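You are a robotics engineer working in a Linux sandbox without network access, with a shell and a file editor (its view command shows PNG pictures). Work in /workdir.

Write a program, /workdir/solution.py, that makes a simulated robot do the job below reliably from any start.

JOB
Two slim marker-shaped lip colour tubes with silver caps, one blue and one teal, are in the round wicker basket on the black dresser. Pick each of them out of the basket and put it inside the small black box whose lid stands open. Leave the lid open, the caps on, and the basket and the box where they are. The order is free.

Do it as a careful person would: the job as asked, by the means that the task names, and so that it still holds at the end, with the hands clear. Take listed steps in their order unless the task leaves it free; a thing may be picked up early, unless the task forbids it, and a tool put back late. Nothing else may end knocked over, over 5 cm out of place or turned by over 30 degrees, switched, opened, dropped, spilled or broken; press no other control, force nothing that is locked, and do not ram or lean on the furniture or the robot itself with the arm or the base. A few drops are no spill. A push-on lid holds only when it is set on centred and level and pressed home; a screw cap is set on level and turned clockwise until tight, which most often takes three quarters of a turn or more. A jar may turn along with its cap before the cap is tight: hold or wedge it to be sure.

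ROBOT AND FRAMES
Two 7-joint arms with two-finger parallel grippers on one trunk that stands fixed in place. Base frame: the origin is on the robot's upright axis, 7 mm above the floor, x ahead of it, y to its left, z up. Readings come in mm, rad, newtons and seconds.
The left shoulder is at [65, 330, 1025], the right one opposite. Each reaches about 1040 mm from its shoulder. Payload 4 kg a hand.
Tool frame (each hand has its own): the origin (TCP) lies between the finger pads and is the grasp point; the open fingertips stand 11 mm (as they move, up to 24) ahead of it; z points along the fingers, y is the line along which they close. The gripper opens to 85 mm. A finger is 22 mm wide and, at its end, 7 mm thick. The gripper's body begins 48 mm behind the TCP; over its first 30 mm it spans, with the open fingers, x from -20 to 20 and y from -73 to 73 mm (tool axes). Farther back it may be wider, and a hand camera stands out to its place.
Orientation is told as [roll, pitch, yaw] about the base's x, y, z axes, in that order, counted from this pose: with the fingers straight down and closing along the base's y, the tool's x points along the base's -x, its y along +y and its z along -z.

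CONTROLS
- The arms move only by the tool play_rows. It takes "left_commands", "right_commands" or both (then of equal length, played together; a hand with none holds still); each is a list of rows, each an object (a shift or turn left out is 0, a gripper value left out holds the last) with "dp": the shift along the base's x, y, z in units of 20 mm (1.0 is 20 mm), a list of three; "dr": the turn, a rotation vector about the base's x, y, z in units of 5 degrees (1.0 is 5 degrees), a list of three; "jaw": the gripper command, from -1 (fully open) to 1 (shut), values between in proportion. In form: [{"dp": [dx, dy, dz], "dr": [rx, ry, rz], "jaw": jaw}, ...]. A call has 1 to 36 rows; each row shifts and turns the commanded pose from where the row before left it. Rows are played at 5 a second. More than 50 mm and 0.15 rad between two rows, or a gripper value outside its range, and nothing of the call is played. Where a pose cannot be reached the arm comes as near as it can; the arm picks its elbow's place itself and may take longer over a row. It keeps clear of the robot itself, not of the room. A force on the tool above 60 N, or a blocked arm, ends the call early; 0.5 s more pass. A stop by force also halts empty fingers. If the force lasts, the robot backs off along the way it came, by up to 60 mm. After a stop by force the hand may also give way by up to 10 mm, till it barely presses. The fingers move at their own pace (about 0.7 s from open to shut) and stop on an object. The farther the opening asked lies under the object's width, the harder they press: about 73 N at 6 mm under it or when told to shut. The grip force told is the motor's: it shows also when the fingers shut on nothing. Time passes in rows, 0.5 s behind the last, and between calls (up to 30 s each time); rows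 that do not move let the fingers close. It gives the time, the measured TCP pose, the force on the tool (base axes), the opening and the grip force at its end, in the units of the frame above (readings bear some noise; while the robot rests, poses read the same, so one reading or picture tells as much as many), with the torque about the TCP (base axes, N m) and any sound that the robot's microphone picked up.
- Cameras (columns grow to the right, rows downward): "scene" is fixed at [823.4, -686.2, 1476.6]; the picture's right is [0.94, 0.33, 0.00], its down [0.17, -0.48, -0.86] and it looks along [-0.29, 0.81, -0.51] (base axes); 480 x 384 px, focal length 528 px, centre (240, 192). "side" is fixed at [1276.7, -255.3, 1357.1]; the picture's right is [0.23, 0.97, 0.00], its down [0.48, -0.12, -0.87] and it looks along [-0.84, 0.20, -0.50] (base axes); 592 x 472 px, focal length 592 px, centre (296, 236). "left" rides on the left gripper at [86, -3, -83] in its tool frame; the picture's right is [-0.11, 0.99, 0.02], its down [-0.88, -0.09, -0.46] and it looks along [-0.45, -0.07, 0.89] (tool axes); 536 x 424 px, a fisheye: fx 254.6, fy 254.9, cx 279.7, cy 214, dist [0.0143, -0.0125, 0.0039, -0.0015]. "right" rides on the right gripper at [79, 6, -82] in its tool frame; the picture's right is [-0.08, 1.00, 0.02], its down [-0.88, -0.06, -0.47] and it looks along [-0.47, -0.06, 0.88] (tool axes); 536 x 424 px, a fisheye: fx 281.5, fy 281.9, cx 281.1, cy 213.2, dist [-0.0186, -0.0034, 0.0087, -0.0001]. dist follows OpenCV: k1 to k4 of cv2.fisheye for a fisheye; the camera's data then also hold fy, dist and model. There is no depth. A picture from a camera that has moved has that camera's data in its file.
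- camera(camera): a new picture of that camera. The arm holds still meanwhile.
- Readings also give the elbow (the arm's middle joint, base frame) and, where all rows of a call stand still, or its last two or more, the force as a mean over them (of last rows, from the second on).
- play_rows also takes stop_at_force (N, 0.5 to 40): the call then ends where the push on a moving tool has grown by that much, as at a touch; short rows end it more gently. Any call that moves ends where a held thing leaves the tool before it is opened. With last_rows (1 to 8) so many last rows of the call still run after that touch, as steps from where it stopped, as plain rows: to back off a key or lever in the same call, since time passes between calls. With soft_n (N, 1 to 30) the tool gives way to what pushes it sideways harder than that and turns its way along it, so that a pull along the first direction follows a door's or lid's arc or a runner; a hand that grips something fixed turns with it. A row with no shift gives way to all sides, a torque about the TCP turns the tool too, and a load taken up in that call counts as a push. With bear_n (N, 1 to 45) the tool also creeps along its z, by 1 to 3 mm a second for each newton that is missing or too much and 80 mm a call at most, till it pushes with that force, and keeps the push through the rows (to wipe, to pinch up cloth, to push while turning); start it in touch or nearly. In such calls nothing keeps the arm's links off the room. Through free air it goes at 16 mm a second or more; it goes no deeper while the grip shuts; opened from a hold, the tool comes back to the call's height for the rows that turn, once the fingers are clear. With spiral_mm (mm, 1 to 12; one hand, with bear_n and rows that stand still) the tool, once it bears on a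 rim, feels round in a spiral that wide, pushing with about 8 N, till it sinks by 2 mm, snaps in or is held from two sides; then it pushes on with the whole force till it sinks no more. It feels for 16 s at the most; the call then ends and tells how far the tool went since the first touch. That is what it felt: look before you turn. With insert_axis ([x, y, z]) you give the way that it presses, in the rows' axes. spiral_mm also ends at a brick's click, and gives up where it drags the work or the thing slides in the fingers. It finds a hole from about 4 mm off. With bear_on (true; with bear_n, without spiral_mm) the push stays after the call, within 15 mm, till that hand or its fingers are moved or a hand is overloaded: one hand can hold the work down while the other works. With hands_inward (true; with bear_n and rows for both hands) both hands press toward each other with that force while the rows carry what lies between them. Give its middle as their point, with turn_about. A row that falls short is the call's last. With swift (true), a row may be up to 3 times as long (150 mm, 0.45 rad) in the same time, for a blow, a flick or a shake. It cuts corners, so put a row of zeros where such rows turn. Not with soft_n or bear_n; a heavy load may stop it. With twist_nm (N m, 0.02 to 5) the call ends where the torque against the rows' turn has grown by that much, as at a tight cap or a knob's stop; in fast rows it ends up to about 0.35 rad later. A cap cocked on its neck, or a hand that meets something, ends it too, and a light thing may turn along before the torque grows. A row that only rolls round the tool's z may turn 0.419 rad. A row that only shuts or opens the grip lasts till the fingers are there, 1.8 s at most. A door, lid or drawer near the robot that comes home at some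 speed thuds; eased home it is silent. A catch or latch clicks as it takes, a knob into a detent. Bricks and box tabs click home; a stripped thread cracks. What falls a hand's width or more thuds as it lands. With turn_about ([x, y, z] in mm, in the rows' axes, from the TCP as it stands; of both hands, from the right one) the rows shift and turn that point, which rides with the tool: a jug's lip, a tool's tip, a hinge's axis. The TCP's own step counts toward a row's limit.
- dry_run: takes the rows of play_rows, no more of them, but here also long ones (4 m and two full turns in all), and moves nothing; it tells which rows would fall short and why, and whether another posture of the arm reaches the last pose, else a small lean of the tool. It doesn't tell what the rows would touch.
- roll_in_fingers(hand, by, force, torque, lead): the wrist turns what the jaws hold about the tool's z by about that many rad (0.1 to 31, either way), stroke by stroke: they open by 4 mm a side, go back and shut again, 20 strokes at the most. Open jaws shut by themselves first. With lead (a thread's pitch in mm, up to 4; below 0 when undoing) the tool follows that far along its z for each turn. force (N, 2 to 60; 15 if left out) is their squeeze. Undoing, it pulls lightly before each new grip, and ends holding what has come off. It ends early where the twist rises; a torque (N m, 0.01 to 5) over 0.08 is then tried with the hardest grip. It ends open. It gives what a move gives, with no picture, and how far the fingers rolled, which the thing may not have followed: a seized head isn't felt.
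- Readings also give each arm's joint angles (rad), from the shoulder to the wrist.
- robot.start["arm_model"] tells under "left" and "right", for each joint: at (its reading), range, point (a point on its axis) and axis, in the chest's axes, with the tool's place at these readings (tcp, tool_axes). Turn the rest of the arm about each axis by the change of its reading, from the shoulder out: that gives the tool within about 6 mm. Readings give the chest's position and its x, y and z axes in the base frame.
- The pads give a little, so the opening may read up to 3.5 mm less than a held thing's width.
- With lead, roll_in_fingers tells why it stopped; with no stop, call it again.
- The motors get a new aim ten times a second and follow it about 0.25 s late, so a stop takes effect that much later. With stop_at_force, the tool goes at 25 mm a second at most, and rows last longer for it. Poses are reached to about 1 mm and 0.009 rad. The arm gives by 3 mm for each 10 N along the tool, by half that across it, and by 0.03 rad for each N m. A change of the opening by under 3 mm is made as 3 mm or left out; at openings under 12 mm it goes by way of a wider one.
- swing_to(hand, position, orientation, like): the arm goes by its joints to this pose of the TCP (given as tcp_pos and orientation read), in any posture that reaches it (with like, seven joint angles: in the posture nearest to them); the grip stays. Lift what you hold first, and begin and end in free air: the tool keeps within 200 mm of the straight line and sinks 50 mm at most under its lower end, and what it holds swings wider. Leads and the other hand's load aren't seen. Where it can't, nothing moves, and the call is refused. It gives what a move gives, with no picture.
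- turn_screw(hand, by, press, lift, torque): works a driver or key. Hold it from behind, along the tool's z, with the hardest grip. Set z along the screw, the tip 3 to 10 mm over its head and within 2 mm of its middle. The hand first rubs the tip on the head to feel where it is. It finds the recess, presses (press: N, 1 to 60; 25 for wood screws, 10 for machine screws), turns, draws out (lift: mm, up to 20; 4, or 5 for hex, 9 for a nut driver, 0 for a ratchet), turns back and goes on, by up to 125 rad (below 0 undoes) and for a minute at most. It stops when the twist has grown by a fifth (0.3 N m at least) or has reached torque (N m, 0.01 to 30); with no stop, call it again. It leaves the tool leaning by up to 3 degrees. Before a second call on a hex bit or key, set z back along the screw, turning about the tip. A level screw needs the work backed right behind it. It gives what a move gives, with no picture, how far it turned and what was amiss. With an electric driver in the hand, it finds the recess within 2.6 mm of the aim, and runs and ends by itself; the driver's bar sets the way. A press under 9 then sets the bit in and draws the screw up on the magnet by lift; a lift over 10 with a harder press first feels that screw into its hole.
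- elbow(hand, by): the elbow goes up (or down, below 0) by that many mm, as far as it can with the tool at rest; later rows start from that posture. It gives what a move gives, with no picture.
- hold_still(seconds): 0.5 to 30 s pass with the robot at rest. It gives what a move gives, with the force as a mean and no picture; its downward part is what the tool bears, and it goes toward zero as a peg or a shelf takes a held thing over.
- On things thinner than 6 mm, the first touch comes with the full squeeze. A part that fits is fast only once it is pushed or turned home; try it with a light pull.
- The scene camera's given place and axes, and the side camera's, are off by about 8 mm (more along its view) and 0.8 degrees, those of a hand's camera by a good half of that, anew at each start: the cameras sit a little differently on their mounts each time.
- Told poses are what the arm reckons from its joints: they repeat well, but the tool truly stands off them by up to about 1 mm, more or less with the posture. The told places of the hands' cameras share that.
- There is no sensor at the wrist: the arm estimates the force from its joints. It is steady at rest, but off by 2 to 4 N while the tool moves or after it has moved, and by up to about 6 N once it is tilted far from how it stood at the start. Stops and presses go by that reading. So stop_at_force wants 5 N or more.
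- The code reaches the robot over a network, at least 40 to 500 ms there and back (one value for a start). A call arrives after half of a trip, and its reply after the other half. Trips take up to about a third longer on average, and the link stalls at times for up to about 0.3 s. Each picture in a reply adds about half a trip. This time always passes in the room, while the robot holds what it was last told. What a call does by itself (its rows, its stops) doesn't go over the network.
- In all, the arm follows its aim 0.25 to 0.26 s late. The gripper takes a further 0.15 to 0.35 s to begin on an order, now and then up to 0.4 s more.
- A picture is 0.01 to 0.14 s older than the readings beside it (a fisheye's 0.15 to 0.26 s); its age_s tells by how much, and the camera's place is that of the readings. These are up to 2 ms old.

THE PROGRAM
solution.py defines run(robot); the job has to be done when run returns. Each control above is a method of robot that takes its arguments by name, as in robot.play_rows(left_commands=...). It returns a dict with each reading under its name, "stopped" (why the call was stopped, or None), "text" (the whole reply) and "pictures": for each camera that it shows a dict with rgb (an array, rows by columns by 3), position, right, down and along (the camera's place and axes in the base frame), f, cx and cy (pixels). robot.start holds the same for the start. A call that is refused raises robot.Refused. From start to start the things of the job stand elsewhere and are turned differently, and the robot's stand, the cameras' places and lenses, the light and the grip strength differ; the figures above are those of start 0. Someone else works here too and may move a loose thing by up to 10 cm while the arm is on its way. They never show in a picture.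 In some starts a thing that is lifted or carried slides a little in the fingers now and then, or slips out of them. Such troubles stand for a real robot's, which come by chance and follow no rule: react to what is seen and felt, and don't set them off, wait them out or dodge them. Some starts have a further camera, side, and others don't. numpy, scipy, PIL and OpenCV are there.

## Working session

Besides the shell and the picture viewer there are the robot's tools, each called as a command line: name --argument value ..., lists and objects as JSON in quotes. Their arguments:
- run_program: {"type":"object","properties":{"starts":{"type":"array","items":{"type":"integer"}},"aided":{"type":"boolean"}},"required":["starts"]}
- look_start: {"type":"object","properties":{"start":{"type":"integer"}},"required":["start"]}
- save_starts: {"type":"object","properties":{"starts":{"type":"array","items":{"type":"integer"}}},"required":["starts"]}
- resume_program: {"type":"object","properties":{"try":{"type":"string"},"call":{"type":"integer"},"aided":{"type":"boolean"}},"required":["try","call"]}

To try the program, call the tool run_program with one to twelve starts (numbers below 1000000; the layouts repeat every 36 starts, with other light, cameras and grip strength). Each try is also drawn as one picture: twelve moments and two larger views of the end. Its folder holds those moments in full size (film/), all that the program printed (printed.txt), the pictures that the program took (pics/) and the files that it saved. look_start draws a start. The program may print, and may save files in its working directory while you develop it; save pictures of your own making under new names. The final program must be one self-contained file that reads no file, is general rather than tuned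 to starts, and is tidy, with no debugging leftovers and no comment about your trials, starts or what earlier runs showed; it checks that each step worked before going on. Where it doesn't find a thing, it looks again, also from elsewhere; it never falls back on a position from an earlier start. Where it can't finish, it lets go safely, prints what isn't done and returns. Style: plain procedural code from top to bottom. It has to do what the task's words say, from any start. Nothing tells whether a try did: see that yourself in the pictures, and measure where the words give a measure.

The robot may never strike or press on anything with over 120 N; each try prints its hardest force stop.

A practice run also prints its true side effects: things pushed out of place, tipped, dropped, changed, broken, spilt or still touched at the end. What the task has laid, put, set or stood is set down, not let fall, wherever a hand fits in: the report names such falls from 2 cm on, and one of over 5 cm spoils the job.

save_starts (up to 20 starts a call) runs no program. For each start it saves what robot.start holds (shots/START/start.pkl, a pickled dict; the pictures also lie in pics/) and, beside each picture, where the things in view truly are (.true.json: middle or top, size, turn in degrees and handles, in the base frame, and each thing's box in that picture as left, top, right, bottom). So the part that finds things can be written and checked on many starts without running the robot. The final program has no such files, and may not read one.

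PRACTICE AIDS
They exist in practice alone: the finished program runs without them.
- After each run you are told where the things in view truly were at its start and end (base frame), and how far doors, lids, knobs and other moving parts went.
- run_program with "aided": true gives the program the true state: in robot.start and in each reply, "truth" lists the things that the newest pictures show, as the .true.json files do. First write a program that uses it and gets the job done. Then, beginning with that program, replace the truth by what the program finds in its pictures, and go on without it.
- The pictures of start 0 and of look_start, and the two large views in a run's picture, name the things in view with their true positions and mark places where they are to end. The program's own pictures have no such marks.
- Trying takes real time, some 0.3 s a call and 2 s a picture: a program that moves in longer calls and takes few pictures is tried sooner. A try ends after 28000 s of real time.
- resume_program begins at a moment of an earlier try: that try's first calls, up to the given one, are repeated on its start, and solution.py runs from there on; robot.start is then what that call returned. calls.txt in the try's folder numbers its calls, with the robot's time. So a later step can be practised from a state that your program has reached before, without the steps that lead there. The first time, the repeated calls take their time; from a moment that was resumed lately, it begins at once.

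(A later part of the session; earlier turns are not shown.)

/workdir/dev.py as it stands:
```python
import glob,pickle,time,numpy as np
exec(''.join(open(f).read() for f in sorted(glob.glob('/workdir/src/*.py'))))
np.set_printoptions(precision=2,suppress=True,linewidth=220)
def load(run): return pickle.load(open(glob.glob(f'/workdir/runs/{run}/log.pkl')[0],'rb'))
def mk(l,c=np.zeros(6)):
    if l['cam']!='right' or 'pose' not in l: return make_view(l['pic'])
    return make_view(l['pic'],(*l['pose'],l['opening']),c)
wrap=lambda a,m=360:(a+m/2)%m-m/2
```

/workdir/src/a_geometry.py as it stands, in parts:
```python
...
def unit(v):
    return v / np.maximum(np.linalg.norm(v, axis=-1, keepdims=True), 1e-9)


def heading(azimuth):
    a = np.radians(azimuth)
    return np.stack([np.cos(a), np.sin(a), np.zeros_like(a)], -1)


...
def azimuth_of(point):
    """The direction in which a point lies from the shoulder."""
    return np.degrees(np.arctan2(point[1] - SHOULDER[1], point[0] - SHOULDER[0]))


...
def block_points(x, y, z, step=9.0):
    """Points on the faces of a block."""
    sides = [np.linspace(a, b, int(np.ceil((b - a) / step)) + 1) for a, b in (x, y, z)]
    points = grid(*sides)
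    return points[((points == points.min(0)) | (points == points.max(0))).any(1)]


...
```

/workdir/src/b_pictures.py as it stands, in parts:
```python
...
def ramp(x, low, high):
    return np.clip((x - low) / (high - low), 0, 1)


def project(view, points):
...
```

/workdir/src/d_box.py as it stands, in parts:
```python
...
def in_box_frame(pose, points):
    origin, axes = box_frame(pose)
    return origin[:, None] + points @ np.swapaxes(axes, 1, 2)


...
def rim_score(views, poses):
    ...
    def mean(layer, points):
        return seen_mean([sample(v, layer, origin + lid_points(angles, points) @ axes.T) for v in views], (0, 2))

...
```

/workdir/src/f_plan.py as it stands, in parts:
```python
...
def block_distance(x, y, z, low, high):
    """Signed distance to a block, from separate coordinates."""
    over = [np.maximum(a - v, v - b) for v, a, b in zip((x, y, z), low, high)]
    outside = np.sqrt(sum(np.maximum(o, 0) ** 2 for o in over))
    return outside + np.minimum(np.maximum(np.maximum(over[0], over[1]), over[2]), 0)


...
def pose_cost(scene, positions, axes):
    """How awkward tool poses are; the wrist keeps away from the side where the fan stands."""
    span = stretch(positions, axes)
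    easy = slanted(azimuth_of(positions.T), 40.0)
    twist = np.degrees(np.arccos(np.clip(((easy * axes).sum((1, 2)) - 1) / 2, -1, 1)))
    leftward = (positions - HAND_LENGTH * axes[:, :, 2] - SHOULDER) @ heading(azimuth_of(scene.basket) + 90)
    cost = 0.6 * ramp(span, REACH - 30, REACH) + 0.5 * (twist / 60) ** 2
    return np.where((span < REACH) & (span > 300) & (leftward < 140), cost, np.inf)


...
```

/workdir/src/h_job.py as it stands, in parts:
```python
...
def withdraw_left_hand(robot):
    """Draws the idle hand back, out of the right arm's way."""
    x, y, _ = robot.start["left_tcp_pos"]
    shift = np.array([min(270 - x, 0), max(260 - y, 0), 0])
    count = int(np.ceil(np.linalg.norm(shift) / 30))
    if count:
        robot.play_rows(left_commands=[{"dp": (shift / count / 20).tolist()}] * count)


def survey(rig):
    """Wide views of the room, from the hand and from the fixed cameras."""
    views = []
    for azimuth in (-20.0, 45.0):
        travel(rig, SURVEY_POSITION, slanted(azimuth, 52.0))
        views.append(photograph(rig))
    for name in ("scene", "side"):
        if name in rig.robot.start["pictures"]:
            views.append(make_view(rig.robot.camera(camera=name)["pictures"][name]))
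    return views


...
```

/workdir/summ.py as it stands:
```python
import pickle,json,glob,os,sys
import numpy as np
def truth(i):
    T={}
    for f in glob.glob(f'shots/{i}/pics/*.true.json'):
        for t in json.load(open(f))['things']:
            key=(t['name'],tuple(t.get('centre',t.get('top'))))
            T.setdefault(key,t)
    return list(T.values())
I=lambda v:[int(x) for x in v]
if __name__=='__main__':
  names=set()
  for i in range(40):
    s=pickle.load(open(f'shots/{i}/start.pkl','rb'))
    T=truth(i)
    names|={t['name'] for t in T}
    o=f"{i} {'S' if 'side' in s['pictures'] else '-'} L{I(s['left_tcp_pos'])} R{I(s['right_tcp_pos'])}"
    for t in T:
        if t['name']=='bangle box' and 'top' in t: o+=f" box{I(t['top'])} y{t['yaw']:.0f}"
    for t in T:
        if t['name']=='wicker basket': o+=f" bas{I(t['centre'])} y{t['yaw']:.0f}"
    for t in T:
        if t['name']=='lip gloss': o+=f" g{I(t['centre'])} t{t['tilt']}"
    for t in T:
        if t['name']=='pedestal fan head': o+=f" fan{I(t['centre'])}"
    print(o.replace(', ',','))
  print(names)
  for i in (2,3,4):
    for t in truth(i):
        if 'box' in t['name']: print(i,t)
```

run_program --starts '[72,74,75,95]' --aided true

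```text
start 72: the program ran to its end; ended at 216 s after 96 calls; force stops 0; side effects: pedestal fan head is still touched; picture: runs/006_start72/film.png
truly, at the start (base frame, mm): lip gloss middle [640.0, 149.0, 904.0], turned -40.0 degrees; bangle box top [820.0, 15.0, 867.0], turned -121.0 degrees; lip gloss middle [678.0, 117.0, 904.0], turned -40.0 degrees; pedestal fan head middle [495.0, 369.0, 1170.0], turned to 0.2 degrees (shut 0.0, open -22.0); pedestal fan blades middle [495.0, 375.0, 1171.0], turned to -0.0 degrees (shut 0.0, open 360.0); lip gloss cap middle [640.0, 149.0, 949.0], turned -40.0 degrees; pedestal fan neck middle [482.0, 504.0, 1053.0], turned to 0.0 degrees (shut 0.0, open -75.0); lip gloss cap middle [678.0, 117.0, 949.0], turned -40.0 degrees; wicker basket middle [659.0, 133.0, 911.0], turned -40.0 degrees
truly, at the end (base frame, mm): lip gloss middle [832.0, 34.0, 903.0], turned -15.0 degrees; bangle box top [820.0, 15.0, 867.0], turned -121.0 degrees; lip gloss middle [810.0, -6.0, 903.0], turned -9.0 degrees; lip gloss cap middle [810.0, -6.0, 948.0], turned -9.0 degrees; lip gloss cap middle [832.0, 34.0, 948.0], turned -15.0 degrees; bangle box lid middle [882.0, -22.0, 956.0], turned to 106.5 degrees (shut 0.0, open 110.0); bangle box middle [820.0, 15.0, 891.0], turned -121.0 degrees; talc bottle cap middle [986.0, -4.0, 984.0], turned -47.0 degrees; face wash tube middle [946.0, 58.0, 956.0], turned -5.0 degrees; pedestal fan head middle [464.0, 369.0, 1169.0], turned to 0.5 degrees (shut 0.0, open -22.0); pedestal fan blades middle [466.0, 375.0, 1171.0], turned to -0.0 degrees (shut 0.0, open 360.0); talc bottle middle [986.0, -4.0, 924.0], turned -47.0 degrees; hair serum bottle cap middle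 [940.0, 160.0, 1035.0], turned -61.0 degrees; face wash tube cap middle [946.0, 58.0, 873.0], turned -5.0 degrees; wicker basket middle [659.0, 133.0, 911.0], turned -40.0 degrees; hair serum bottle middle [940.0, 160.0, 950.0], turned -61.0 degrees
truly, parts that move: pedestal fan head turns from 0 (shut) to -22 (open) degrees: 0.2 at the start, 0.2 to 0.5 on the way, 0.5 at the end; pedestal fan blades turns from 0 (shut) to 360 (open) degrees: -0 at the start, -0 to -0 on the way, -0 at the end; pedestal fan neck turns from 0 (shut) to -75 (open) degrees: 0 at the start, -12.7 to 0 on the way, -12.7 at the end; pedestal fan swing knob slides from 0 (shut) to 12 (open) mm: -0 at the start, -0 to -0 on the way, -0 at the end; bangle box lid turns from 0 (shut) to 110 (open) degrees: 106.3 at the start, 106.3 to 106.5 on the way, 106.5 at the end; pedestal fan speed switch slides from 0 (shut) to 60 (open) mm: 0 at the start, 0 to 0 on the way, 0 at the end; body mist pump slides from 0 (shut) to 5 (open) mm: -0 at the start, -0 to -0 on the way, -0 at the end
Done: both tubes are inside the box.

start 74: the program ran to its end; ended at 200 s after 96 calls; force stops 0; side effects: none; picture: runs/006_start74/film.png
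truly, at the start (base frame, mm): lip gloss middle [515.0, -395.0, 920.0], turned -101.0 degrees; bangle box top [517.0, -615.0, 883.0], turned 179.0 degrees; lip gloss middle [506.0, -444.0, 920.0], turned -101.0 degrees; lip gloss cap middle [506.0, -444.0, 964.0], turned -101.0 degrees; lip gloss cap middle [515.0, -395.0, 964.0], turned -101.0 degrees; wicker basket middle [510.0, -420.0, 926.0], turned -101.0 degrees; bangle box lid middle [516.0, -682.0, 975.0], turned to 98.2 degrees (shut 0.0, open 110.0); bangle box middle [517.0, -615.0, 906.0], turned 179.0 degrees; face wash tube middle [633.0, -647.0, 971.0], turned -113.0 degrees; make-up pouch middle [679.0, -532.0, 954.0]; talc bottle cap middle [596.0, -762.0, 1000.0], turned -99.0 degrees; hair serum bottle cap middle [704.0, -657.0, 1050.0], turned -98.0 degrees; face wash tube cap middle [633.0, -647.0, 889.0], turned -113.0 degrees; talc bottle middle [596.0, -762.0, 940.0], turned -99.0 degrees; hair serum bottle middle [704.0, -657.0, 965.0], turned -98.0 degrees; body mist bottle middle [788.0, -515.0, 1084.0], turned -93.0 degrees
truly, at the end (base frame, mm): lip gloss middle [540.0, -615.0, 919.0], turned -71.0 degrees; bangle box top [517.0, -615.0, 883.0], turned 179.0 degrees; lip gloss middle [491.0, -599.0, 919.0], turned -108.0 degrees; lip gloss cap middle [491.0, -599.0, 963.0], turned -108.0 degrees; bangle box lid middle [516.0, -682.0, 975.0], turned to 98.3 degrees (shut 0.0, open 110.0); lip gloss cap middle [540.0, -615.0, 963.0], turned -71.0 degrees; bangle box middle [517.0, -615.0, 906.0], turned 179.0 degrees; talc bottle cap middle [596.0, -762.0, 1000.0], turned -99.0 degrees; face wash tube middle [633.0, -647.0, 971.0], turned -113.0 degrees; talc bottle middle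 [596.0, -762.0, 940.0], turned -99.0 degrees; hair serum bottle cap middle [704.0, -657.0, 1050.0], turned -98.0 degrees; wicker basket middle [510.0, -420.0, 926.0], turned -101.0 degrees; face wash tube cap middle [633.0, -647.0, 889.0], turned -113.0 degrees; make-up pouch middle [679.0, -532.0, 954.0]; hair serum bottle middle [704.0, -657.0, 965.0], turned -98.0 degrees; body lotion bottle cap middle [697.0, -742.0, 992.0], turned -95.0 degrees
truly, parts that move: bangle box lid turns from 0 (shut) to 110 (open) degrees: 98.2 at the start, 98.2 to 98.3 on the way, 98.3 at the end; pedestal fan head turns from 0 (shut) to -22 (open) degrees: 0.2 at the start, 0.2 to 0.2 on the way, 0.2 at the end; pedestal fan blades turns from 0 (shut) to 360 (open) degrees: -0 at the start, -0 to -0 on the way, -0 at the end; body mist pump slides from 0 (shut) to 5 (open) mm: -0 at the start, -0 to -0 on the way, -0 at the end; pedestal fan neck turns from 0 (shut) to -75 (open) degrees: 0 at the start, 0 to 0 on the way, 0 at the end; pedestal fan speed switch slides from 0 (shut) to 60 (open) mm: 0 at the start, 0 to 0 on the way, 0 at the end
Done: both tubes are inside the box.

start 75: the program ran to its end; ended at 213 s after 96 calls; force stops 0; side effects: none; picture: runs/006_start75/film.png
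truly, at the start (base frame, mm): lip gloss middle [703.0, 166.0, 902.0], turned -39.0 degrees; bangle box top [905.0, -70.0, 865.0], turned 58.0 degrees; lip gloss middle [742.0, 135.0, 902.0], turned -39.0 degrees; pedestal fan head middle [562.0, 385.0, 1168.0], turned to 0.2 degrees (shut 0.0, open -22.0); pedestal fan blades middle [562.0, 391.0, 1170.0], turned to -0.0 degrees (shut 0.0, open 360.0); pedestal fan neck middle [556.0, 521.0, 1051.0], turned to 0.0 degrees (shut 0.0, open -75.0)
truly, at the end (base frame, mm): lip gloss middle [940.0, -57.0, 901.0], turned -33.0 degrees; bangle box top [905.0, -70.0, 865.0], turned 58.0 degrees; lip gloss middle [907.0, -99.0, 901.0], turned -10.0 degrees; lip gloss cap middle [907.0, -99.0, 946.0], turned -10.0 degrees; bangle box lid middle [847.0, -34.0, 957.0], turned to 99.9 degrees (shut 0.0, open 110.0); lip gloss cap middle [940.0, -57.0, 946.0], turned -33.0 degrees; bangle box middle [905.0, -70.0, 889.0], turned 58.0 degrees; talc bottle cap middle [1035.0, -10.0, 982.0], turned -50.0 degrees; cold cream jar lid middle [1065.0, -132.0, 914.0], turned -38.0 degrees; talc bottle middle [1035.0, -10.0, 923.0], turned -50.0 degrees; cold cream jar middle [1065.0, -132.0, 889.0], turned -38.0 degrees; face wash tube middle [1011.0, 81.0, 954.0], turned -36.0 degrees; lashes box middle [1058.0, -235.0, 891.0], turned -25.0 degrees; make-up pouch middle [922.0, 115.0, 937.0]; perfume bottle cap middle [1128.0, -27.0, 981.0], turned -42.0 degrees; perfume bottle cap middle [1157.0, -75.0, 977.0], turned -41.0 degrees
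truly, parts that move: pedestal fan head turns from 0 (shut) to -22 (open) degrees: 0.2 at the start, 0.2 to 0.2 on the way, 0.2 at the end; pedestal fan blades turns from 0 (shut) to 360 (open) degrees: -0 at the start, -0 to -0 on the way, -0 at the end; pedestal fan neck turns from 0 (shut) to -75 (open) degrees: 0 at the start, 0 to 0 on the way, 0 at the end; bangle box lid turns from 0 (shut) to 110 (open) degrees: 99.8 at the start, 99.8 to 99.9 on the way, 99.9 at the end; body mist pump slides from 0 (shut) to 5 (open) mm: -0 at the start, -0 to -0 on the way, -0 at the end; pedestal fan speed switch slides from 0 (shut) to 60 (open) mm: 0 at the start, 0 to 0 on the way, 0 at the end
Done: both tubes are inside the box.

start 95: the program ran to its end; ended at 201 s after 96 calls; force stops 0; side effects: none; picture: runs/006_start95/film.png
truly, at the start (base frame, mm): lip gloss middle [734.0, 99.0, 919.0], turned -53.0 degrees; bangle box top [905.0, -83.0, 882.0], turned 65.0 degrees; lip gloss middle [764.0, 59.0, 919.0], turned -53.0 degrees; pedestal fan head middle [581.0, 353.0, 1185.0], turned to 0.2 degrees (shut 0.0, open -22.0); pedestal fan blades middle [582.0, 359.0, 1187.0], turned to -0.0 degrees (shut 0.0, open 360.0); lip gloss cap middle [734.0, 99.0, 964.0], turned -53.0 degrees; lip gloss cap middle [764.0, 59.0, 964.0], turned -53.0 degrees; pedestal fan neck middle [580.0, 489.0, 1068.0], turned to 0.0 degrees (shut 0.0, open -75.0); wicker basket middle [749.0, 79.0, 926.0], turned -53.0 degrees; bangle box lid middle [843.0, -54.0, 974.0], turned to 101.4 degrees (shut 0.0, open 110.0)
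truly, at the end (base frame, mm): 
truly, parts that move: pedestal fan head turns from 0 (shut) to -22 (open) degrees: 0.2 at the start, 0.2 to 0.2 on the way, 0.2 at the end; pedestal fan blades turns from 0 (shut) to 360 (open) degrees: -0 at the start, -0 to -0 on the way, -0 at the end; pedestal fan neck turns from 0 (shut) to -75 (open) degrees: 0 at the start, 0 to 0 on the way, 0 at the end; bangle box lid turns from 0 (shut) to 110 (open) degrees: 101.4 at the start, 101.4 to 101.4 on the way, 101.4 at the end
Done: both tubes are inside the box.
```

View /workdir/runs/006_start72/film.png

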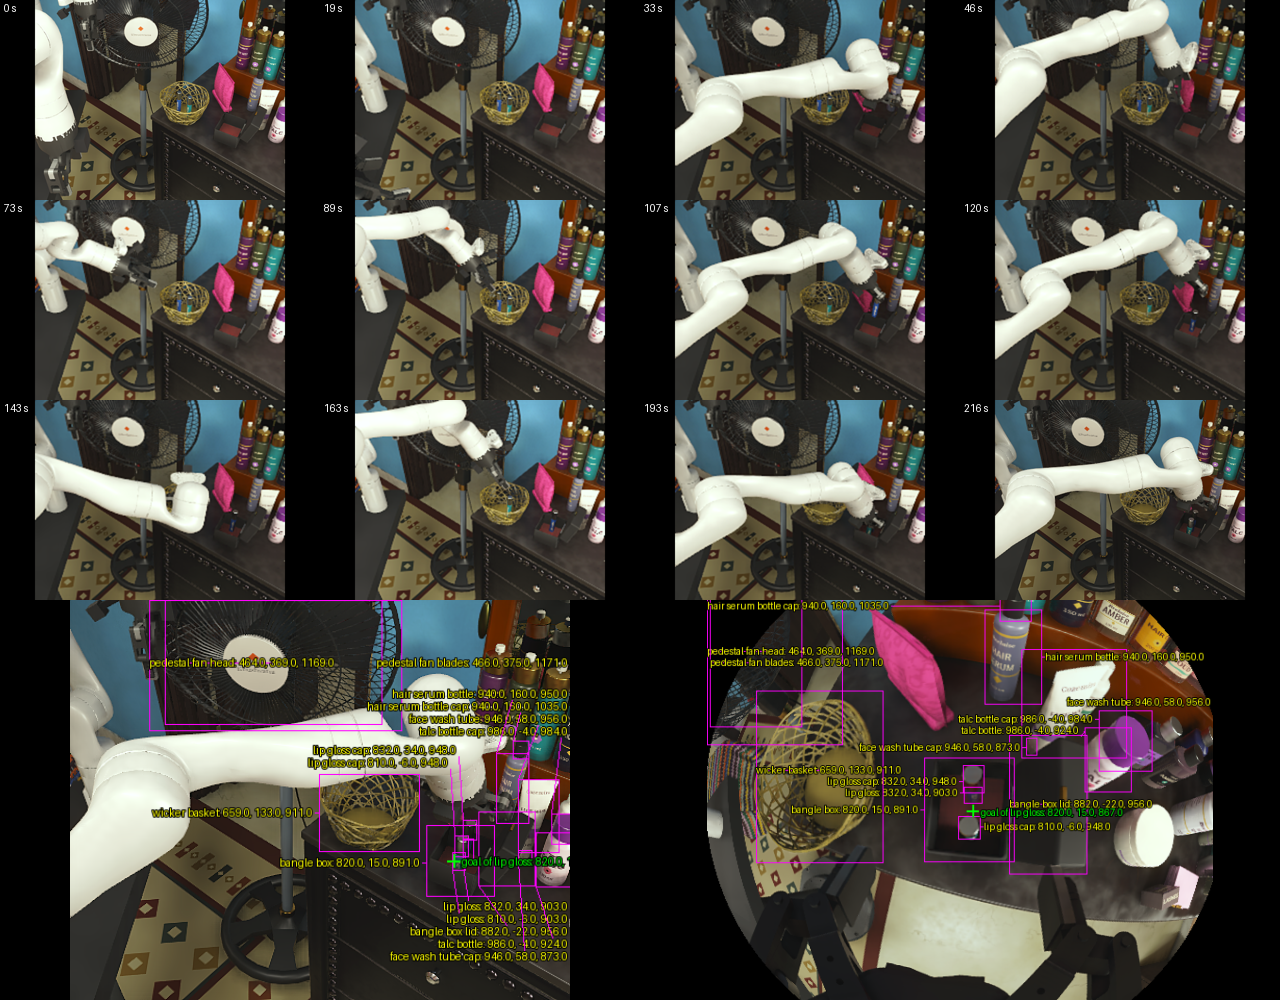

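```bash
cd /workdir && cut -c1-250 runs/006_start72/log.txt | sed 's/measure_scene\///' | head -90; cat runs/006_start72/pics/000_left.json | head -c 400
```

```text
1 2s play_rows withdraw_left_hand [372.8 -336.0 1129.2]<az0 t0> o85.1 g0.0 F[0.40 -0.80 -0.50] q[-1.87 -0.27 -1.44 1.57 -0.27 1.61 -2.72] 
2 8s swing_to survey/travel [399.7 -400.5 1200.6]<az-20 t52> o85.1 g0.0 F[-0.60 0.50 -0.90] q[0.10 -0.50 -0.01 2.08 0.51 0.78 -0.68] 
3 10s hold_still survey/travel [399.7 -400.5 1200.4]<az-20 t52> o85.1 g0.0 F[-0.70 0.40 -0.90] q[0.10 -0.50 -0.01 2.08 0.51 0.78 -0.68] 
4 PIC#0 right survey/photograph gloss[640 149 904]t0 e box[820 15 867]tNone gloss[678 117 904]t0
5 20s swing_to survey/travel [400.2 -399.8 1200.0]<az45 t52> o85.1 g0.0 F[-0.40 -2.50 -0.80] q[-0.85 -0.04 0.11 1.78 -0.89 1.60 1.82] 
6 21s hold_still survey/travel [400.1 -399.9 1200.0]<az45 t52> o85.1 g0.0 F[-0.40 -2.60 -0.70] q[-0.85 -0.04 0.11 1.78 -0.89 1.60 1.82] 
7 PIC#1 right survey/photograph gloss[640 149 904]t0 e box[820 15 867]tNone gloss[678 117 904]t0
8 PIC#2 scene survey gloss[640 149 904]t0 e box[820 15 867]tNone gloss[678 117 904]t0
9 PIC#3 side survey gloss[640 149 904]t0 e box[820 15 867]tNone gloss[678 117 904]t0
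10 28s swing_to find_basket/look_at/travel [617.0 73.2 1074.8]<az52 t32> o85.1 g0.1 F[1.10 -3.5 -0.40] q[0.54 0.55 0.00 1.18 -0.25 0.90 0.47] 
11 29s hold_still find_basket/look_at/travel [617.4 72.6 1075.2]<az52 t33> o85.1 g0.1 F[0.60 -2.90 -0.40] q[0.54 0.55 0.00 1.18 -0.25 0.90 0.48] 
12 PIC#4 right find_basket/look_at/photograph gloss[640 149 904]t0 e box[820 15 867]tNone gloss[678 117 904]t0 asket[659 133 911]t0 e box[820 15 891]t0
   = fit_basket  [655.5 129.9 870.0] (0.0s)
13 33s swing_to find_box/look_at/travel [808.1 -30.8 1075.8]<az59 t40> o85.1 g0.1 F[0.30 -1.20 -0.20] q[0.18 0.98 -0.06 0.43 -0.47 1.26 0.86] 
14 34s hold_still find_box/look_at/travel [807.8 -30.4 1076.0]<az59 t40> o85.1 g0.0 F[1.00 -1.60 -0.40] q[0.18 0.98 -0.06 0.43 -0.47 1.25 0.86] 
15 PIC#5 right find_box/look_at/photograph gloss[640 149 904]t0 e box[820 15 867]tNone gloss[678 117 904]t0 e box[820 15 891]t0
   = fit_box  {pose=[815.9 12.6 861.9 239.6] lid=106.0 score=1.01 lids=[1.09 1.47] red=0.70} (0.5s)
16 38s swing_to look_at/travel [761.4 -12.1 1100.3]<az25 t28> o85.1 g0.0 F[-0.20 -1.40 -1.10] q[0.43 0.87 0.05 0.44 -0.04 1.35 0.89] 
17 39s hold_still look_at/travel [761.5 -12.2 1100.1]<az25 t28> o85.1 g0.1 F[-0.30 -1.50 -1.20] q[0.43 0.87 0.05 0.44 -0.04 1.35 0.89] 
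18 PIC#6 right look_at/photograph gloss[640 149 904]t0 e box[820 15 867]tNone gloss[678 117 904]t0 e box[820 15 891]t0 asket[659 133 911]t0
19 46s swing_to look_at/travel [761.8 -12.4 1100.5]<az24 t27> o85.1 g0.0 F[-0.30 -1.70 0.20] q[0.43 0.88 0.05 0.42 -0.05 1.36 -0.86] 
20 47s hold_still look_at/travel [761.3 -12.1 1100.6]<az24 t27> o85.1 g0.0 F[0.40 -1.10 -0.10] q[0.43 0.88 0.05 0.42 -0.05 1.36 -0.86] 
21 PIC#7 right look_at/photograph gloss[640 149 904]t0 e box[820 15 867]tNone gloss[678 117 904]t0 e box[820 15 891]t0 asket[659 133 911]t0
22 50s swing_to look_at/travel [776.1 9.6 1075.5]<az4 t33> o85.1 g0.0 F[-0.80 -0.60 0.00] q[0.55 0.90 0.05 0.51 0.21 1.22 -0.47] 
23 52s hold_still look_at/travel [776.0 9.6 1075.4]<az4 t33> o85.1 g0.1 F[-0.70 -0.60 0.00] q[0.55 0.90 0.05 0.51 0.21 1.22 -0.48] 
24 PIC#8 right look_at/photograph gloss[640 149 904]t0 e box[820 15 867]tNone gloss[678 117 904]t0 e box[820 15 891]t0 asket[659 133 911]t0
25 60s swing_to view_basket/look_at/travel [644.5 -9.4 1075.4]<az86 t55> o85.1 g0.2 F[1.30 -3.5 0.90] q[0.10 0.70 -0.04 1.18 -0.99 1.23 1.71] 
26 62s hold_still view_basket/look_at/travel [644.5 -9.4 1075.4]<az86 t55> o85.1 g0.1 F[1.20 -3.5 0.70] q[0.10 0.70 -0.04 1.18 -0.99 1.23 1.71] 
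27 PIC#9 right view_basket/look_at/photograph gloss[640 149 904]t0 e box[820 15 867]tNone gloss[678 117 904]t0 asket[659 133 911]t0 e box[820 15 891]t0
28 73s swing_to view_basket/look_at/travel [529.7 94.5 1076.0]<az16 t55> o85.1 g0.1 F[0.10 -0.20 -1.50] q[1.00 0.37 -0.01 1.74 1.26 0.61 -1.67] 
29 74s hold_still view_basket/look_at/travel [529.8 94.4 1075.8]<az16 t55> o85.1 g0.0 F[0.30 -0.10 -1.40] q[1.00 0.37 -0.01 1.74 1.26 0.61 -1.67] 
30 PIC#10 right view_basket/look_at/photograph gloss[640 149 904]t0 e box[820 15 867]tNone gloss[678 117 904]t0 asket[659 133 911]t0 e box[820 15 891]t0
   = calibrate  [1.63 -3.7 -0.06 -0.24 0.20 -0.20] (1.1s)
   = fit_box  {pose=[819.6 14.0 863.6 239.9] lid=105.5 score=1.04 lids=[0.61 1.43] red=0.71} (0.8s)
   = fit_basket  [656.3 130.0 863.6] (0.0s)
   = fit_tube blue {foot=[640.2 148.9 865.8] axis=[0.00 0.00 1.00] score=1.88} (1.1s)
   = fit_tube teal {foot=[677.8 116.2 866.9] axis=[0.00 0.00 1.00] score=2.03} (1.1s)
   = best_place  [1.45 5 [826.5 32.4 964.7] <az25 t36>] (1.0s)
   = plan_grasp blue [{foot=[-52.5 0.00 81.9] axis=[0.59 0.00 -0.81] slant=36.0 cost=0.44} [634.6 148.9 962.9] <az-0 t36>] (1.2s)
31 84s swing_to pick/travel [602.1 148.6 1058.8]<az0 t36> o85.1 g0.0 F[0.00 -0.90 -1.10] q[0.93 0.74 0.01 0.91 0.54 1.13 -1.07] 
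32 85s hold_still pick/travel [601.6 148.3 1059.0]<az0 t36> o85.1 g0.0 F[0.40 0.00 -1.50] q[0.93 0.74 0.01 0.91 0.54 1.13 -1.07] 
33 87s play_rows pick/set_opening [601.7 148.1 1059.3]<az-0 t36> o39.9 g0.0 F[-0.10 0.80 -0.80] q[0.93 0.75 0.01 0.90 0.54 1.15 -1.06] 
34 89s play_rows pick/move/glide [602.6 149.1 1007.4]<az0 t36> o40.3 g0.1 F[-1.10 -0.10 -0.90] q[0.94 0.77 0.03 1.02 0.56 1.01 -1.14] 
35 PIC#11 right pick/photograph gloss[640 149 904]t0 e box[820 15 867]tNone gloss[678 117 904]t0 asket[659 133 911]t0 e box[820 15 891]t0
   = follow_tube blue [-0.11 0.84 0.03] (0.0s)
36 93s play_rows pick/move/glide [634.1 149.5 962.6]<az0 t36> o40.3 g0.1 F[0.00 1.20 -1.30] q[0.90 0.86 0.04 1.00 0.56 0.94 -1.14] 
37 PIC#12 right pick/photograph gloss[640 149 904]t0 e box[820 15 867]tNone gloss[678 117 904]t0 asket[659 133 911]t0 e box[820 15 891]t0
   = follow_tube blue [-0.69 -0.10 0.09] (0.0s)
38 95s play_rows pick/set_opening [634.0 149.6 962.4]<az0 t36> o18.2 g27.8 F[-0.70 -0.30 -0.20] q[0.90 0.85 0.04 1.00 0.56 0.94 -1.14] 
39 PIC#13 right pick/photograph gloss[639 150 905]t1 e box[820 15 867]tNone gloss[678 117 904]t0 asket[659 133 911]t0 e box[820 15 891]t0
   = best_place  [0.45 0 [826.3 32.3 964.3] <az25 t36>] (0.2s)
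40 99s play_rows set_down/carry_to/move/glide [635.0 150.4 1083.2]<az0 t36> o18.2 g27.7 F[0.30 0.10 -1.90] q[0.88 0.82 0.00 0.69 0.50 1.24 -0.95] 
41 PIC#14 right set_down/photograph gloss[640 151 1025]t1 e box[820 15 867]tNone gloss[678 117 904]t0 asket[659 133 911]t0 e box[820 15 891]t0
42 102s play_rows set_down/carry_to/move/glide [727.5 91.6 1082.4]<az25 t36> o18.2 g27.3 F[0.00 -1.30 -0.80] q[0.52 0.79 -0.25 0.76 0.35 0.99 -0.30] 
43 PIC#15 right set_down/box_has_moved/photograph gloss[732 94 1025]t1 e box[820 15 867]tNone gloss[678 117 904]t0 asket[659 133 911]t0 e box[820 15 891]t0
   = box_has_moved  False (1.8s)
44 104s play_rows set_down/carry_to/move/glide [825.0 31.5 1083.3]<az25 t37> o18.2 g27.1 F[0.90 -1.90 -0.50] q[0.41 1.03 -0.29 0.28 0.29 1.20 -0.05] 
45 PIC#16 right set_down/box_has_moved/photograph gloss[831 34 1026]t1 e box[820 15 867]tNone gloss[678 117 904]t0 e box[820 15 891]t0
   = box_has_moved  False (1.7s)
46 107s play_rows set_down/carry_to/move/glide [825.7 31.8 1037.7]<az25 t36> o18.2 g26.9 F[0.20 -1.80 -1.50] q[0.39 1.02 -0.28 0.44 0.28 1.08 -0.07] 
47 PIC#17 right set_down/box_has_moved/photograph gloss[830 34 980]t1 e box[820 15 867]tNone gloss[678 117 904]t0 e box[820 15 891]t0
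   = box_has_moved  False (1.7s)
48 111s play_rows set_down/glide [826.4 33.2 978.9]<az24 t36> o18.2 g27.0 F[0.50 -1.30 0.00] q[0.37 1.01 -0.26 0.65 0.30 0.87 -0.13] 
49 114s play_rows set_down/glide [827.4 32.1 961.1]<az25 t36> o18.2 g27.0 F[-0.30 -1.10 3.2] q[0.36 1.02 -0.26 0.68 0.30 0.83 -0.12] 
50 PIC#18 right set_down/photograph gloss[832 35 903]t0 e box[820 15 867]tNone gloss[678 117 904]t0 e box[820 15 891]t0 asket[659 133 911]t0
51 116s play_rows set_down/set_opening [827.1 32.4 960.4]<az25 t36> o29.3 g0.0 F[0.30 -1.70 0.30] q[0.36 1.02 -0.26 0.69 0.30 0.83 -0.12] 
52 118s play_rows rise/glide [826.2 32.9 1001.5]<az25 t36> o29.3 g0.0 F[0.60 -2.20 0.40] q[0.37 1.00 -0.27 0.59 0.28 0.94 -0.10] 
53 120s play_rows rise/glide [826.2 32.0 1068.9]<az25 t36> o29.3 g0.0 F[0.70 -1.80 -0.90] q[0.41 1.05 -0.27 0.27 0.27 1.20 -0.04] 
54 122s play_rows rise/set_opening [826.6 32.1 1068.7]<az25 t36> o84.7 g0.2 F[-0.10 -2.50 -0.90] q[0.41 1.05 -0.27 0.26 0.27 1.21 -0.04] 
55 126s swing_to inspect_box/view_box/look_at/travel [729.5 15.0 1068.6]<az-1 t43> o84.7 g0.0 F[0.10 0.60 -1.10] q[0.66 0.69 0.04 1.05 0.55 0.85 -0.90] 
56 127s hold_still inspect_box/view_box/look_at/travel [729.8 14.9 1068.2]<az-1 t43> o84.7 g0.0 F[-0.10 0.70 -1.20] q[0.66 0.69 0.04 1.05 0.55 0.85 -0.90] 
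57 PIC#19 right inspect_box/view_box/look_at/photograph gloss[832 34 903]t0 e box[820 15 867]tNone gloss[678 117 904]t0 e box[820 15 891]t0 asket[659 133 911]t0
58 134s swing_to inspect_box/view_box/look_at/travel [789.0 -38.2 1068.2]<az59 t35> o84.7 g0.0 F[0.80 -1.50 1.00] q[0.21 0.96 0.00 0.43 -0.45 1.33 0.84] 
59 135s hold_still inspect_box/view_box/look_at/travel [788.9 -37.8 1068.9]<az59 t35> o84.7 g0.2 F[0.80 -1.70 0.80] q[0.21 0.96 0.00 0.43 -0.45 1.33 0.84] 
60 PIC#20 right inspect_box/view_box/look_at/photograph gloss[832 34 903]t0 e box[820 15 867]tNone gloss[678 117 904]t0 e box[820 15 891]t0 asket[659 133 911]t0
   = fit_box  {pose=[820.0 13.7 863.6 239.3] lid=104.5 score=0.73 lids=[0.86 1.40] red=0.62} (0.2s)
   = fit_tube blue {foot=[833.0 34.3 865.1] axis=[0.00 0.00 1.00] score=1.54} (1.7s)
61 141s swing_to find_tubes/view_basket/look_at/travel [645.9 -9.6 1068.5]<az86 t55> o84.7 g0.1 F[1.10 -3.6 0.00] q[0.10 0.71 -0.04 1.18 -0.99 1.22 1.72] 
62 143s hold_still find_tubes/view_basket/look_at/travel [646.0 -9.5 1068.3]<az86 t55> o84.7 g0.2 F[1.20 -3.7 0.00] q[0.10 0.71 -0.04 1.18 -0.99 1.22 1.72] 
63 PIC#21 right find_tubes/view_basket/look_at/photograph gloss[832 34 903]t0 e box[820 15 867]tNone gloss[678 117 904]t0 asket[659 133 911]t0 e box[820 15 891]t0
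64 154s swing_to find_tubes/view_basket/look_at/travel [531.4 94.9 1068.6]<az16 t55> o84.7 g0.0 F[0.00 -1.10 -0.90] q[1.00 0.38 0.00 1.75 1.29 0.60 -1.71] 
65 156s hold_still find_tubes/view_basket/look_at/travel [531.5 94.9 1068.7]<az16 t55> o84.7 g0.1 F[0.10 -1.10 -0.90] q[1.00 0.38 0.00 1.75 1.29 0.60 -1.71] 
66 PIC#22 right find_tubes/view_basket/look_at/photograph gloss[832 34 903]t0 e box[820 15 867]tNone gloss[678 117 904]t0 asket[659 133 911]t0 e box[820 15 891]t0
   = fit_basket  [656.0 130.8 863.6] (0.0s)
   = fit_tube teal {foot=[678.1 117.0 866.3] axis=[0.00 0.00 1.00] score=2.03} (1.2s)
   = best_place  [0.77 4 [804.5 -9.9 957.0] <az43 t33>] (0.8s)
   = plan_grasp teal [{foot=[-44.9 0.00 77.4] axis=[0.54 0.00 -0.84] slant=33.0 cost=0.00} [673.8 116.1 955.7] <az12 t33>] (1.0s)
67 163s swing_to pick/travel [644.4 109.6 1058.1]<az12 t33> o84.7 g0.2 F[-0.40 -2.60 -0.40] q[0.77 0.70 0.00 0.97 0.35 1.00 -0.68] 
68 164s hold_still pick/travel [644.9 110.1 1058.6]<az12 t33> o84.7 g0.2 F[-0.50 -0.60 0.10] q[0.77 0.70 0.00 0.96 0.35 1.00 -0.68] 
69 166s play_rows pick/set_opening [644.6 110.1 1058.1]<az12 t33> o40.3 g0.1 F[-0.10 -0.60 -0.80] q[0.77 0.70 0.00 0.97 0.35 0.99 -0.68] 
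{"position": [257.6, 168.4, 1251.6], "right": [0.1182, 0.9928, -0.0211], "down": [0.9175, -0.1011, 0.3846], "along": [0.3797, -0.0647, -0.9228], "f": 263.4, "cx": 255.4, "cy": 205.8, "fy": 263.8, "dist": [-0.0187, -0.0012, 0.003, -0.0009], "model": "fisheye", "age_s": 0.227}
```

```bash
cd /workdir && cat > t11.py <<'E'
from dev import *
from summ import truth
for s in range(36):
    T=truth(s); h=[t for t in T if t['name']=='pedestal fan head']; n=[t for t in T if t['name']=='pedestal fan neck']; G=[t['centre'] for t in T if t['name']=='lip gloss']
    if s==0: print(h,n)
    if not(h and n and G): continue
    c=np.array(h[0]['centre']); f=unit((c-n[0]['centre'])*(1,1,0)); m=np.mean(G,0); az=azimuth_of(m)
    def gap(P):
        d=P-c; a=d@f; r=np.linalg.norm(d-np.outer(a,f),axis=1); return block_distance(r,a,0,(-300,-65,-99),(235,65,99))
    W=np.array([m+140*heading(az+90)-b*heading(az)+[0,0,h] for b in (0,100,200,300) for h in (200,350)])
    L=np.array([[220+x,y+dy,z] for x,dy in ((20,73),(45,0),(32,32),(20,-73)) for y in (240,330) for z in (1150,1250)])
    print(s,'face %.0f'%np.degrees(np.arctan2(f[1],f[0])),'wrist gap %.0f'%(gap(W).min()-45),'left240 %.0f'%gap(L[np.isin(np.arange(16)%4,(0,1))]).min(),end=' | ')
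E
python3 t11.py
```

```text
[{'name': 'pedestal fan head', 'centre': [495.0, 369.0, 1170.0], 'moves': 'turns', 'axis': [1.0, 0.0, 0.0], 'pivot': [482.0, 504.0, 1072.0], 'now': 0.2, 'shut_open': [0.0, -22.0], 'box': [475, 0, 592, 214]}] [{'name': 'pedestal fan neck', 'centre': [482.0, 504.0, 1053.0], 'moves': 'turns', 'axis': [0.0, 0.0, 1.0], 'pivot': [482.0, 504.0, 1017.0], 'now': 0.0, 'shut_open': [0.0, -75.0]}]
0 face -84 wrist gap 22 left240 19 | 1 face -83 wrist gap 14 left240 47 | 3 face -87 wrist gap 15 left240 87 | 5 face -84 wrist gap 9 left240 22 | 6 face -93 wrist gap 44 left240 81 | 7 face -89 wrist gap 44 left240 33 | 8 face -133 wrist gap 33 left240 186 | 9 face -94 wrist gap 25 left240 65 | 10 face -91 wrist gap 13 left240 37 | 11 face -89 wrist gap 34 left240 32 | 12 face -94 wrist gap 18 left240 66 | 13 face -85 wrist gap 41 left240 51 | 14 face -90 wrist gap 16 left240 78 | 15 face -91 wrist gap 40 left240 56 | 17 face -89 wrist gap 29 left240 46 | 18 face -84 wrist gap 23 left240 14 | 19 face -84 wrist gap 42 left240 34 | 20 face -94 wrist gap 34 left240 24 | 22 face -87 wrist gap 38 left240 75 | 23 face -90 wrist gap 44 left240 95 | 25 face -91 wrist gap 24 left240 68 | 26 face -94 wrist gap 31 left240 102 | 27 face -133 wrist gap 21 left240 213 | 28 face -90 wrist gap 26 left240 39 | 29 face -128 wrist gap 5 left240 222 | 30 face -136 wrist gap 28 left240 193 | 31 face -84 wrist gap 14 left240 34 | 32 face -87 wrist gap 17 left240 88 | 33 face -96 wrist gap 27 left240 72 | 
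```

```bash
cd /workdir && python3 - <<'E'
s=open('src/h_job.py').read()
a=s.index('    shift = np.array([min(270'); b=s.index('\n\n\ndef survey')
s=s[:a]+'''    for shift in (np.array([min(210 - x, 0), 0, 0]), np.array([0, max(220 - y, 0), 0])):
        count = int(np.ceil(np.linalg.norm(shift) / 30))
        if count:
            robot.play_rows(left_commands=[{"dp": (shift / count / 20).tolist()}] * count)'''+s[b:]
s=s.replace('"""Draws the idle hand back, out of the right arm\'s way."""','"""Draws the idle hand back from the fan and then aside, out of the right arm\'s way."""')
open('src/h_job.py','w').write(s)
s=open('src/f_plan.py').read()
s=s.replace('0.5 * (twist / 60) ** 2\n','0.5 * (twist / 60) ** 2 + ramp(leftward, 50, 120)\n').replace('leftward < 140','leftward < 120')
open('src/f_plan.py','w').write(s)
E
cat >> dev.py <<'E'
def run_data(run):
    d=glob.glob(f'/workdir/runs/{run}')[0]; L=pickle.load(open(d+'/log.pkl','rb')); R=pickle.load(open(d+'/res.pkl','rb'))
    for l in L: l['pic']['rgb']=cv2.imdecode(l['pic']['rgb'],cv2.IMREAD_COLOR)
    c=[r[3] for r in R if r[0]=='calibrate']
    return L,R,(c[-1] if c else np.zeros(6))
def tile(ims,cols,out='pics/s.png',scale=1.0):
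    ims=[cv2.resize(i,None,fx=scale,fy=scale,interpolation=cv2.INTER_AREA if scale<1 else cv2.INTER_CUBIC) for i in ims]
    while len(ims)%cols: ims.append(np.zeros_like(ims[0]))
    cv2.imwrite(out,np.vstack([np.hstack(ims[k:k+cols]) for k in range(0,len(ims),cols)]))
def bgr(v,g=0.7): return np.ascontiguousarray((255*(v['rgb'][...,::-1]/255.)**g).astype('u1'))
def dots(im,v,P,col=(0,255,0)):
    for u in project(v,P).reshape(-1,2): cv2.circle(im,(int(round(u[0])),int(round(u[1]))),0,col,-1)
E
cat > t12.py <<'E'
from dev import *
ims=[]
for run in ('006_start72','006_start74','006_start75','006_start95'):
    L,R,c=run_data(run); box=[r[3] for r in R if r[0]=='fit_box'][1]
    for l in [l for l in L if 'box_has_moved' in l['tag']][:3]:
        v=mk(l,c); im=bgr(v); im[np.isnan(v['light'])]//=2
        dots(im,v,in_box_frame(box['pose'][None],block_points((-50.5,50.5),(-42,42),(55,55),200)),(0,255,0))
        cv2.putText(im,'%.2f'%rim_score([v],box['pose'][None])[0],(130,120),0,0.7,(0,255,0),2); ims.append(im[90:,80:500])
tile(ims,3)
E
python3 t12.py
```

```text
(no output)
```

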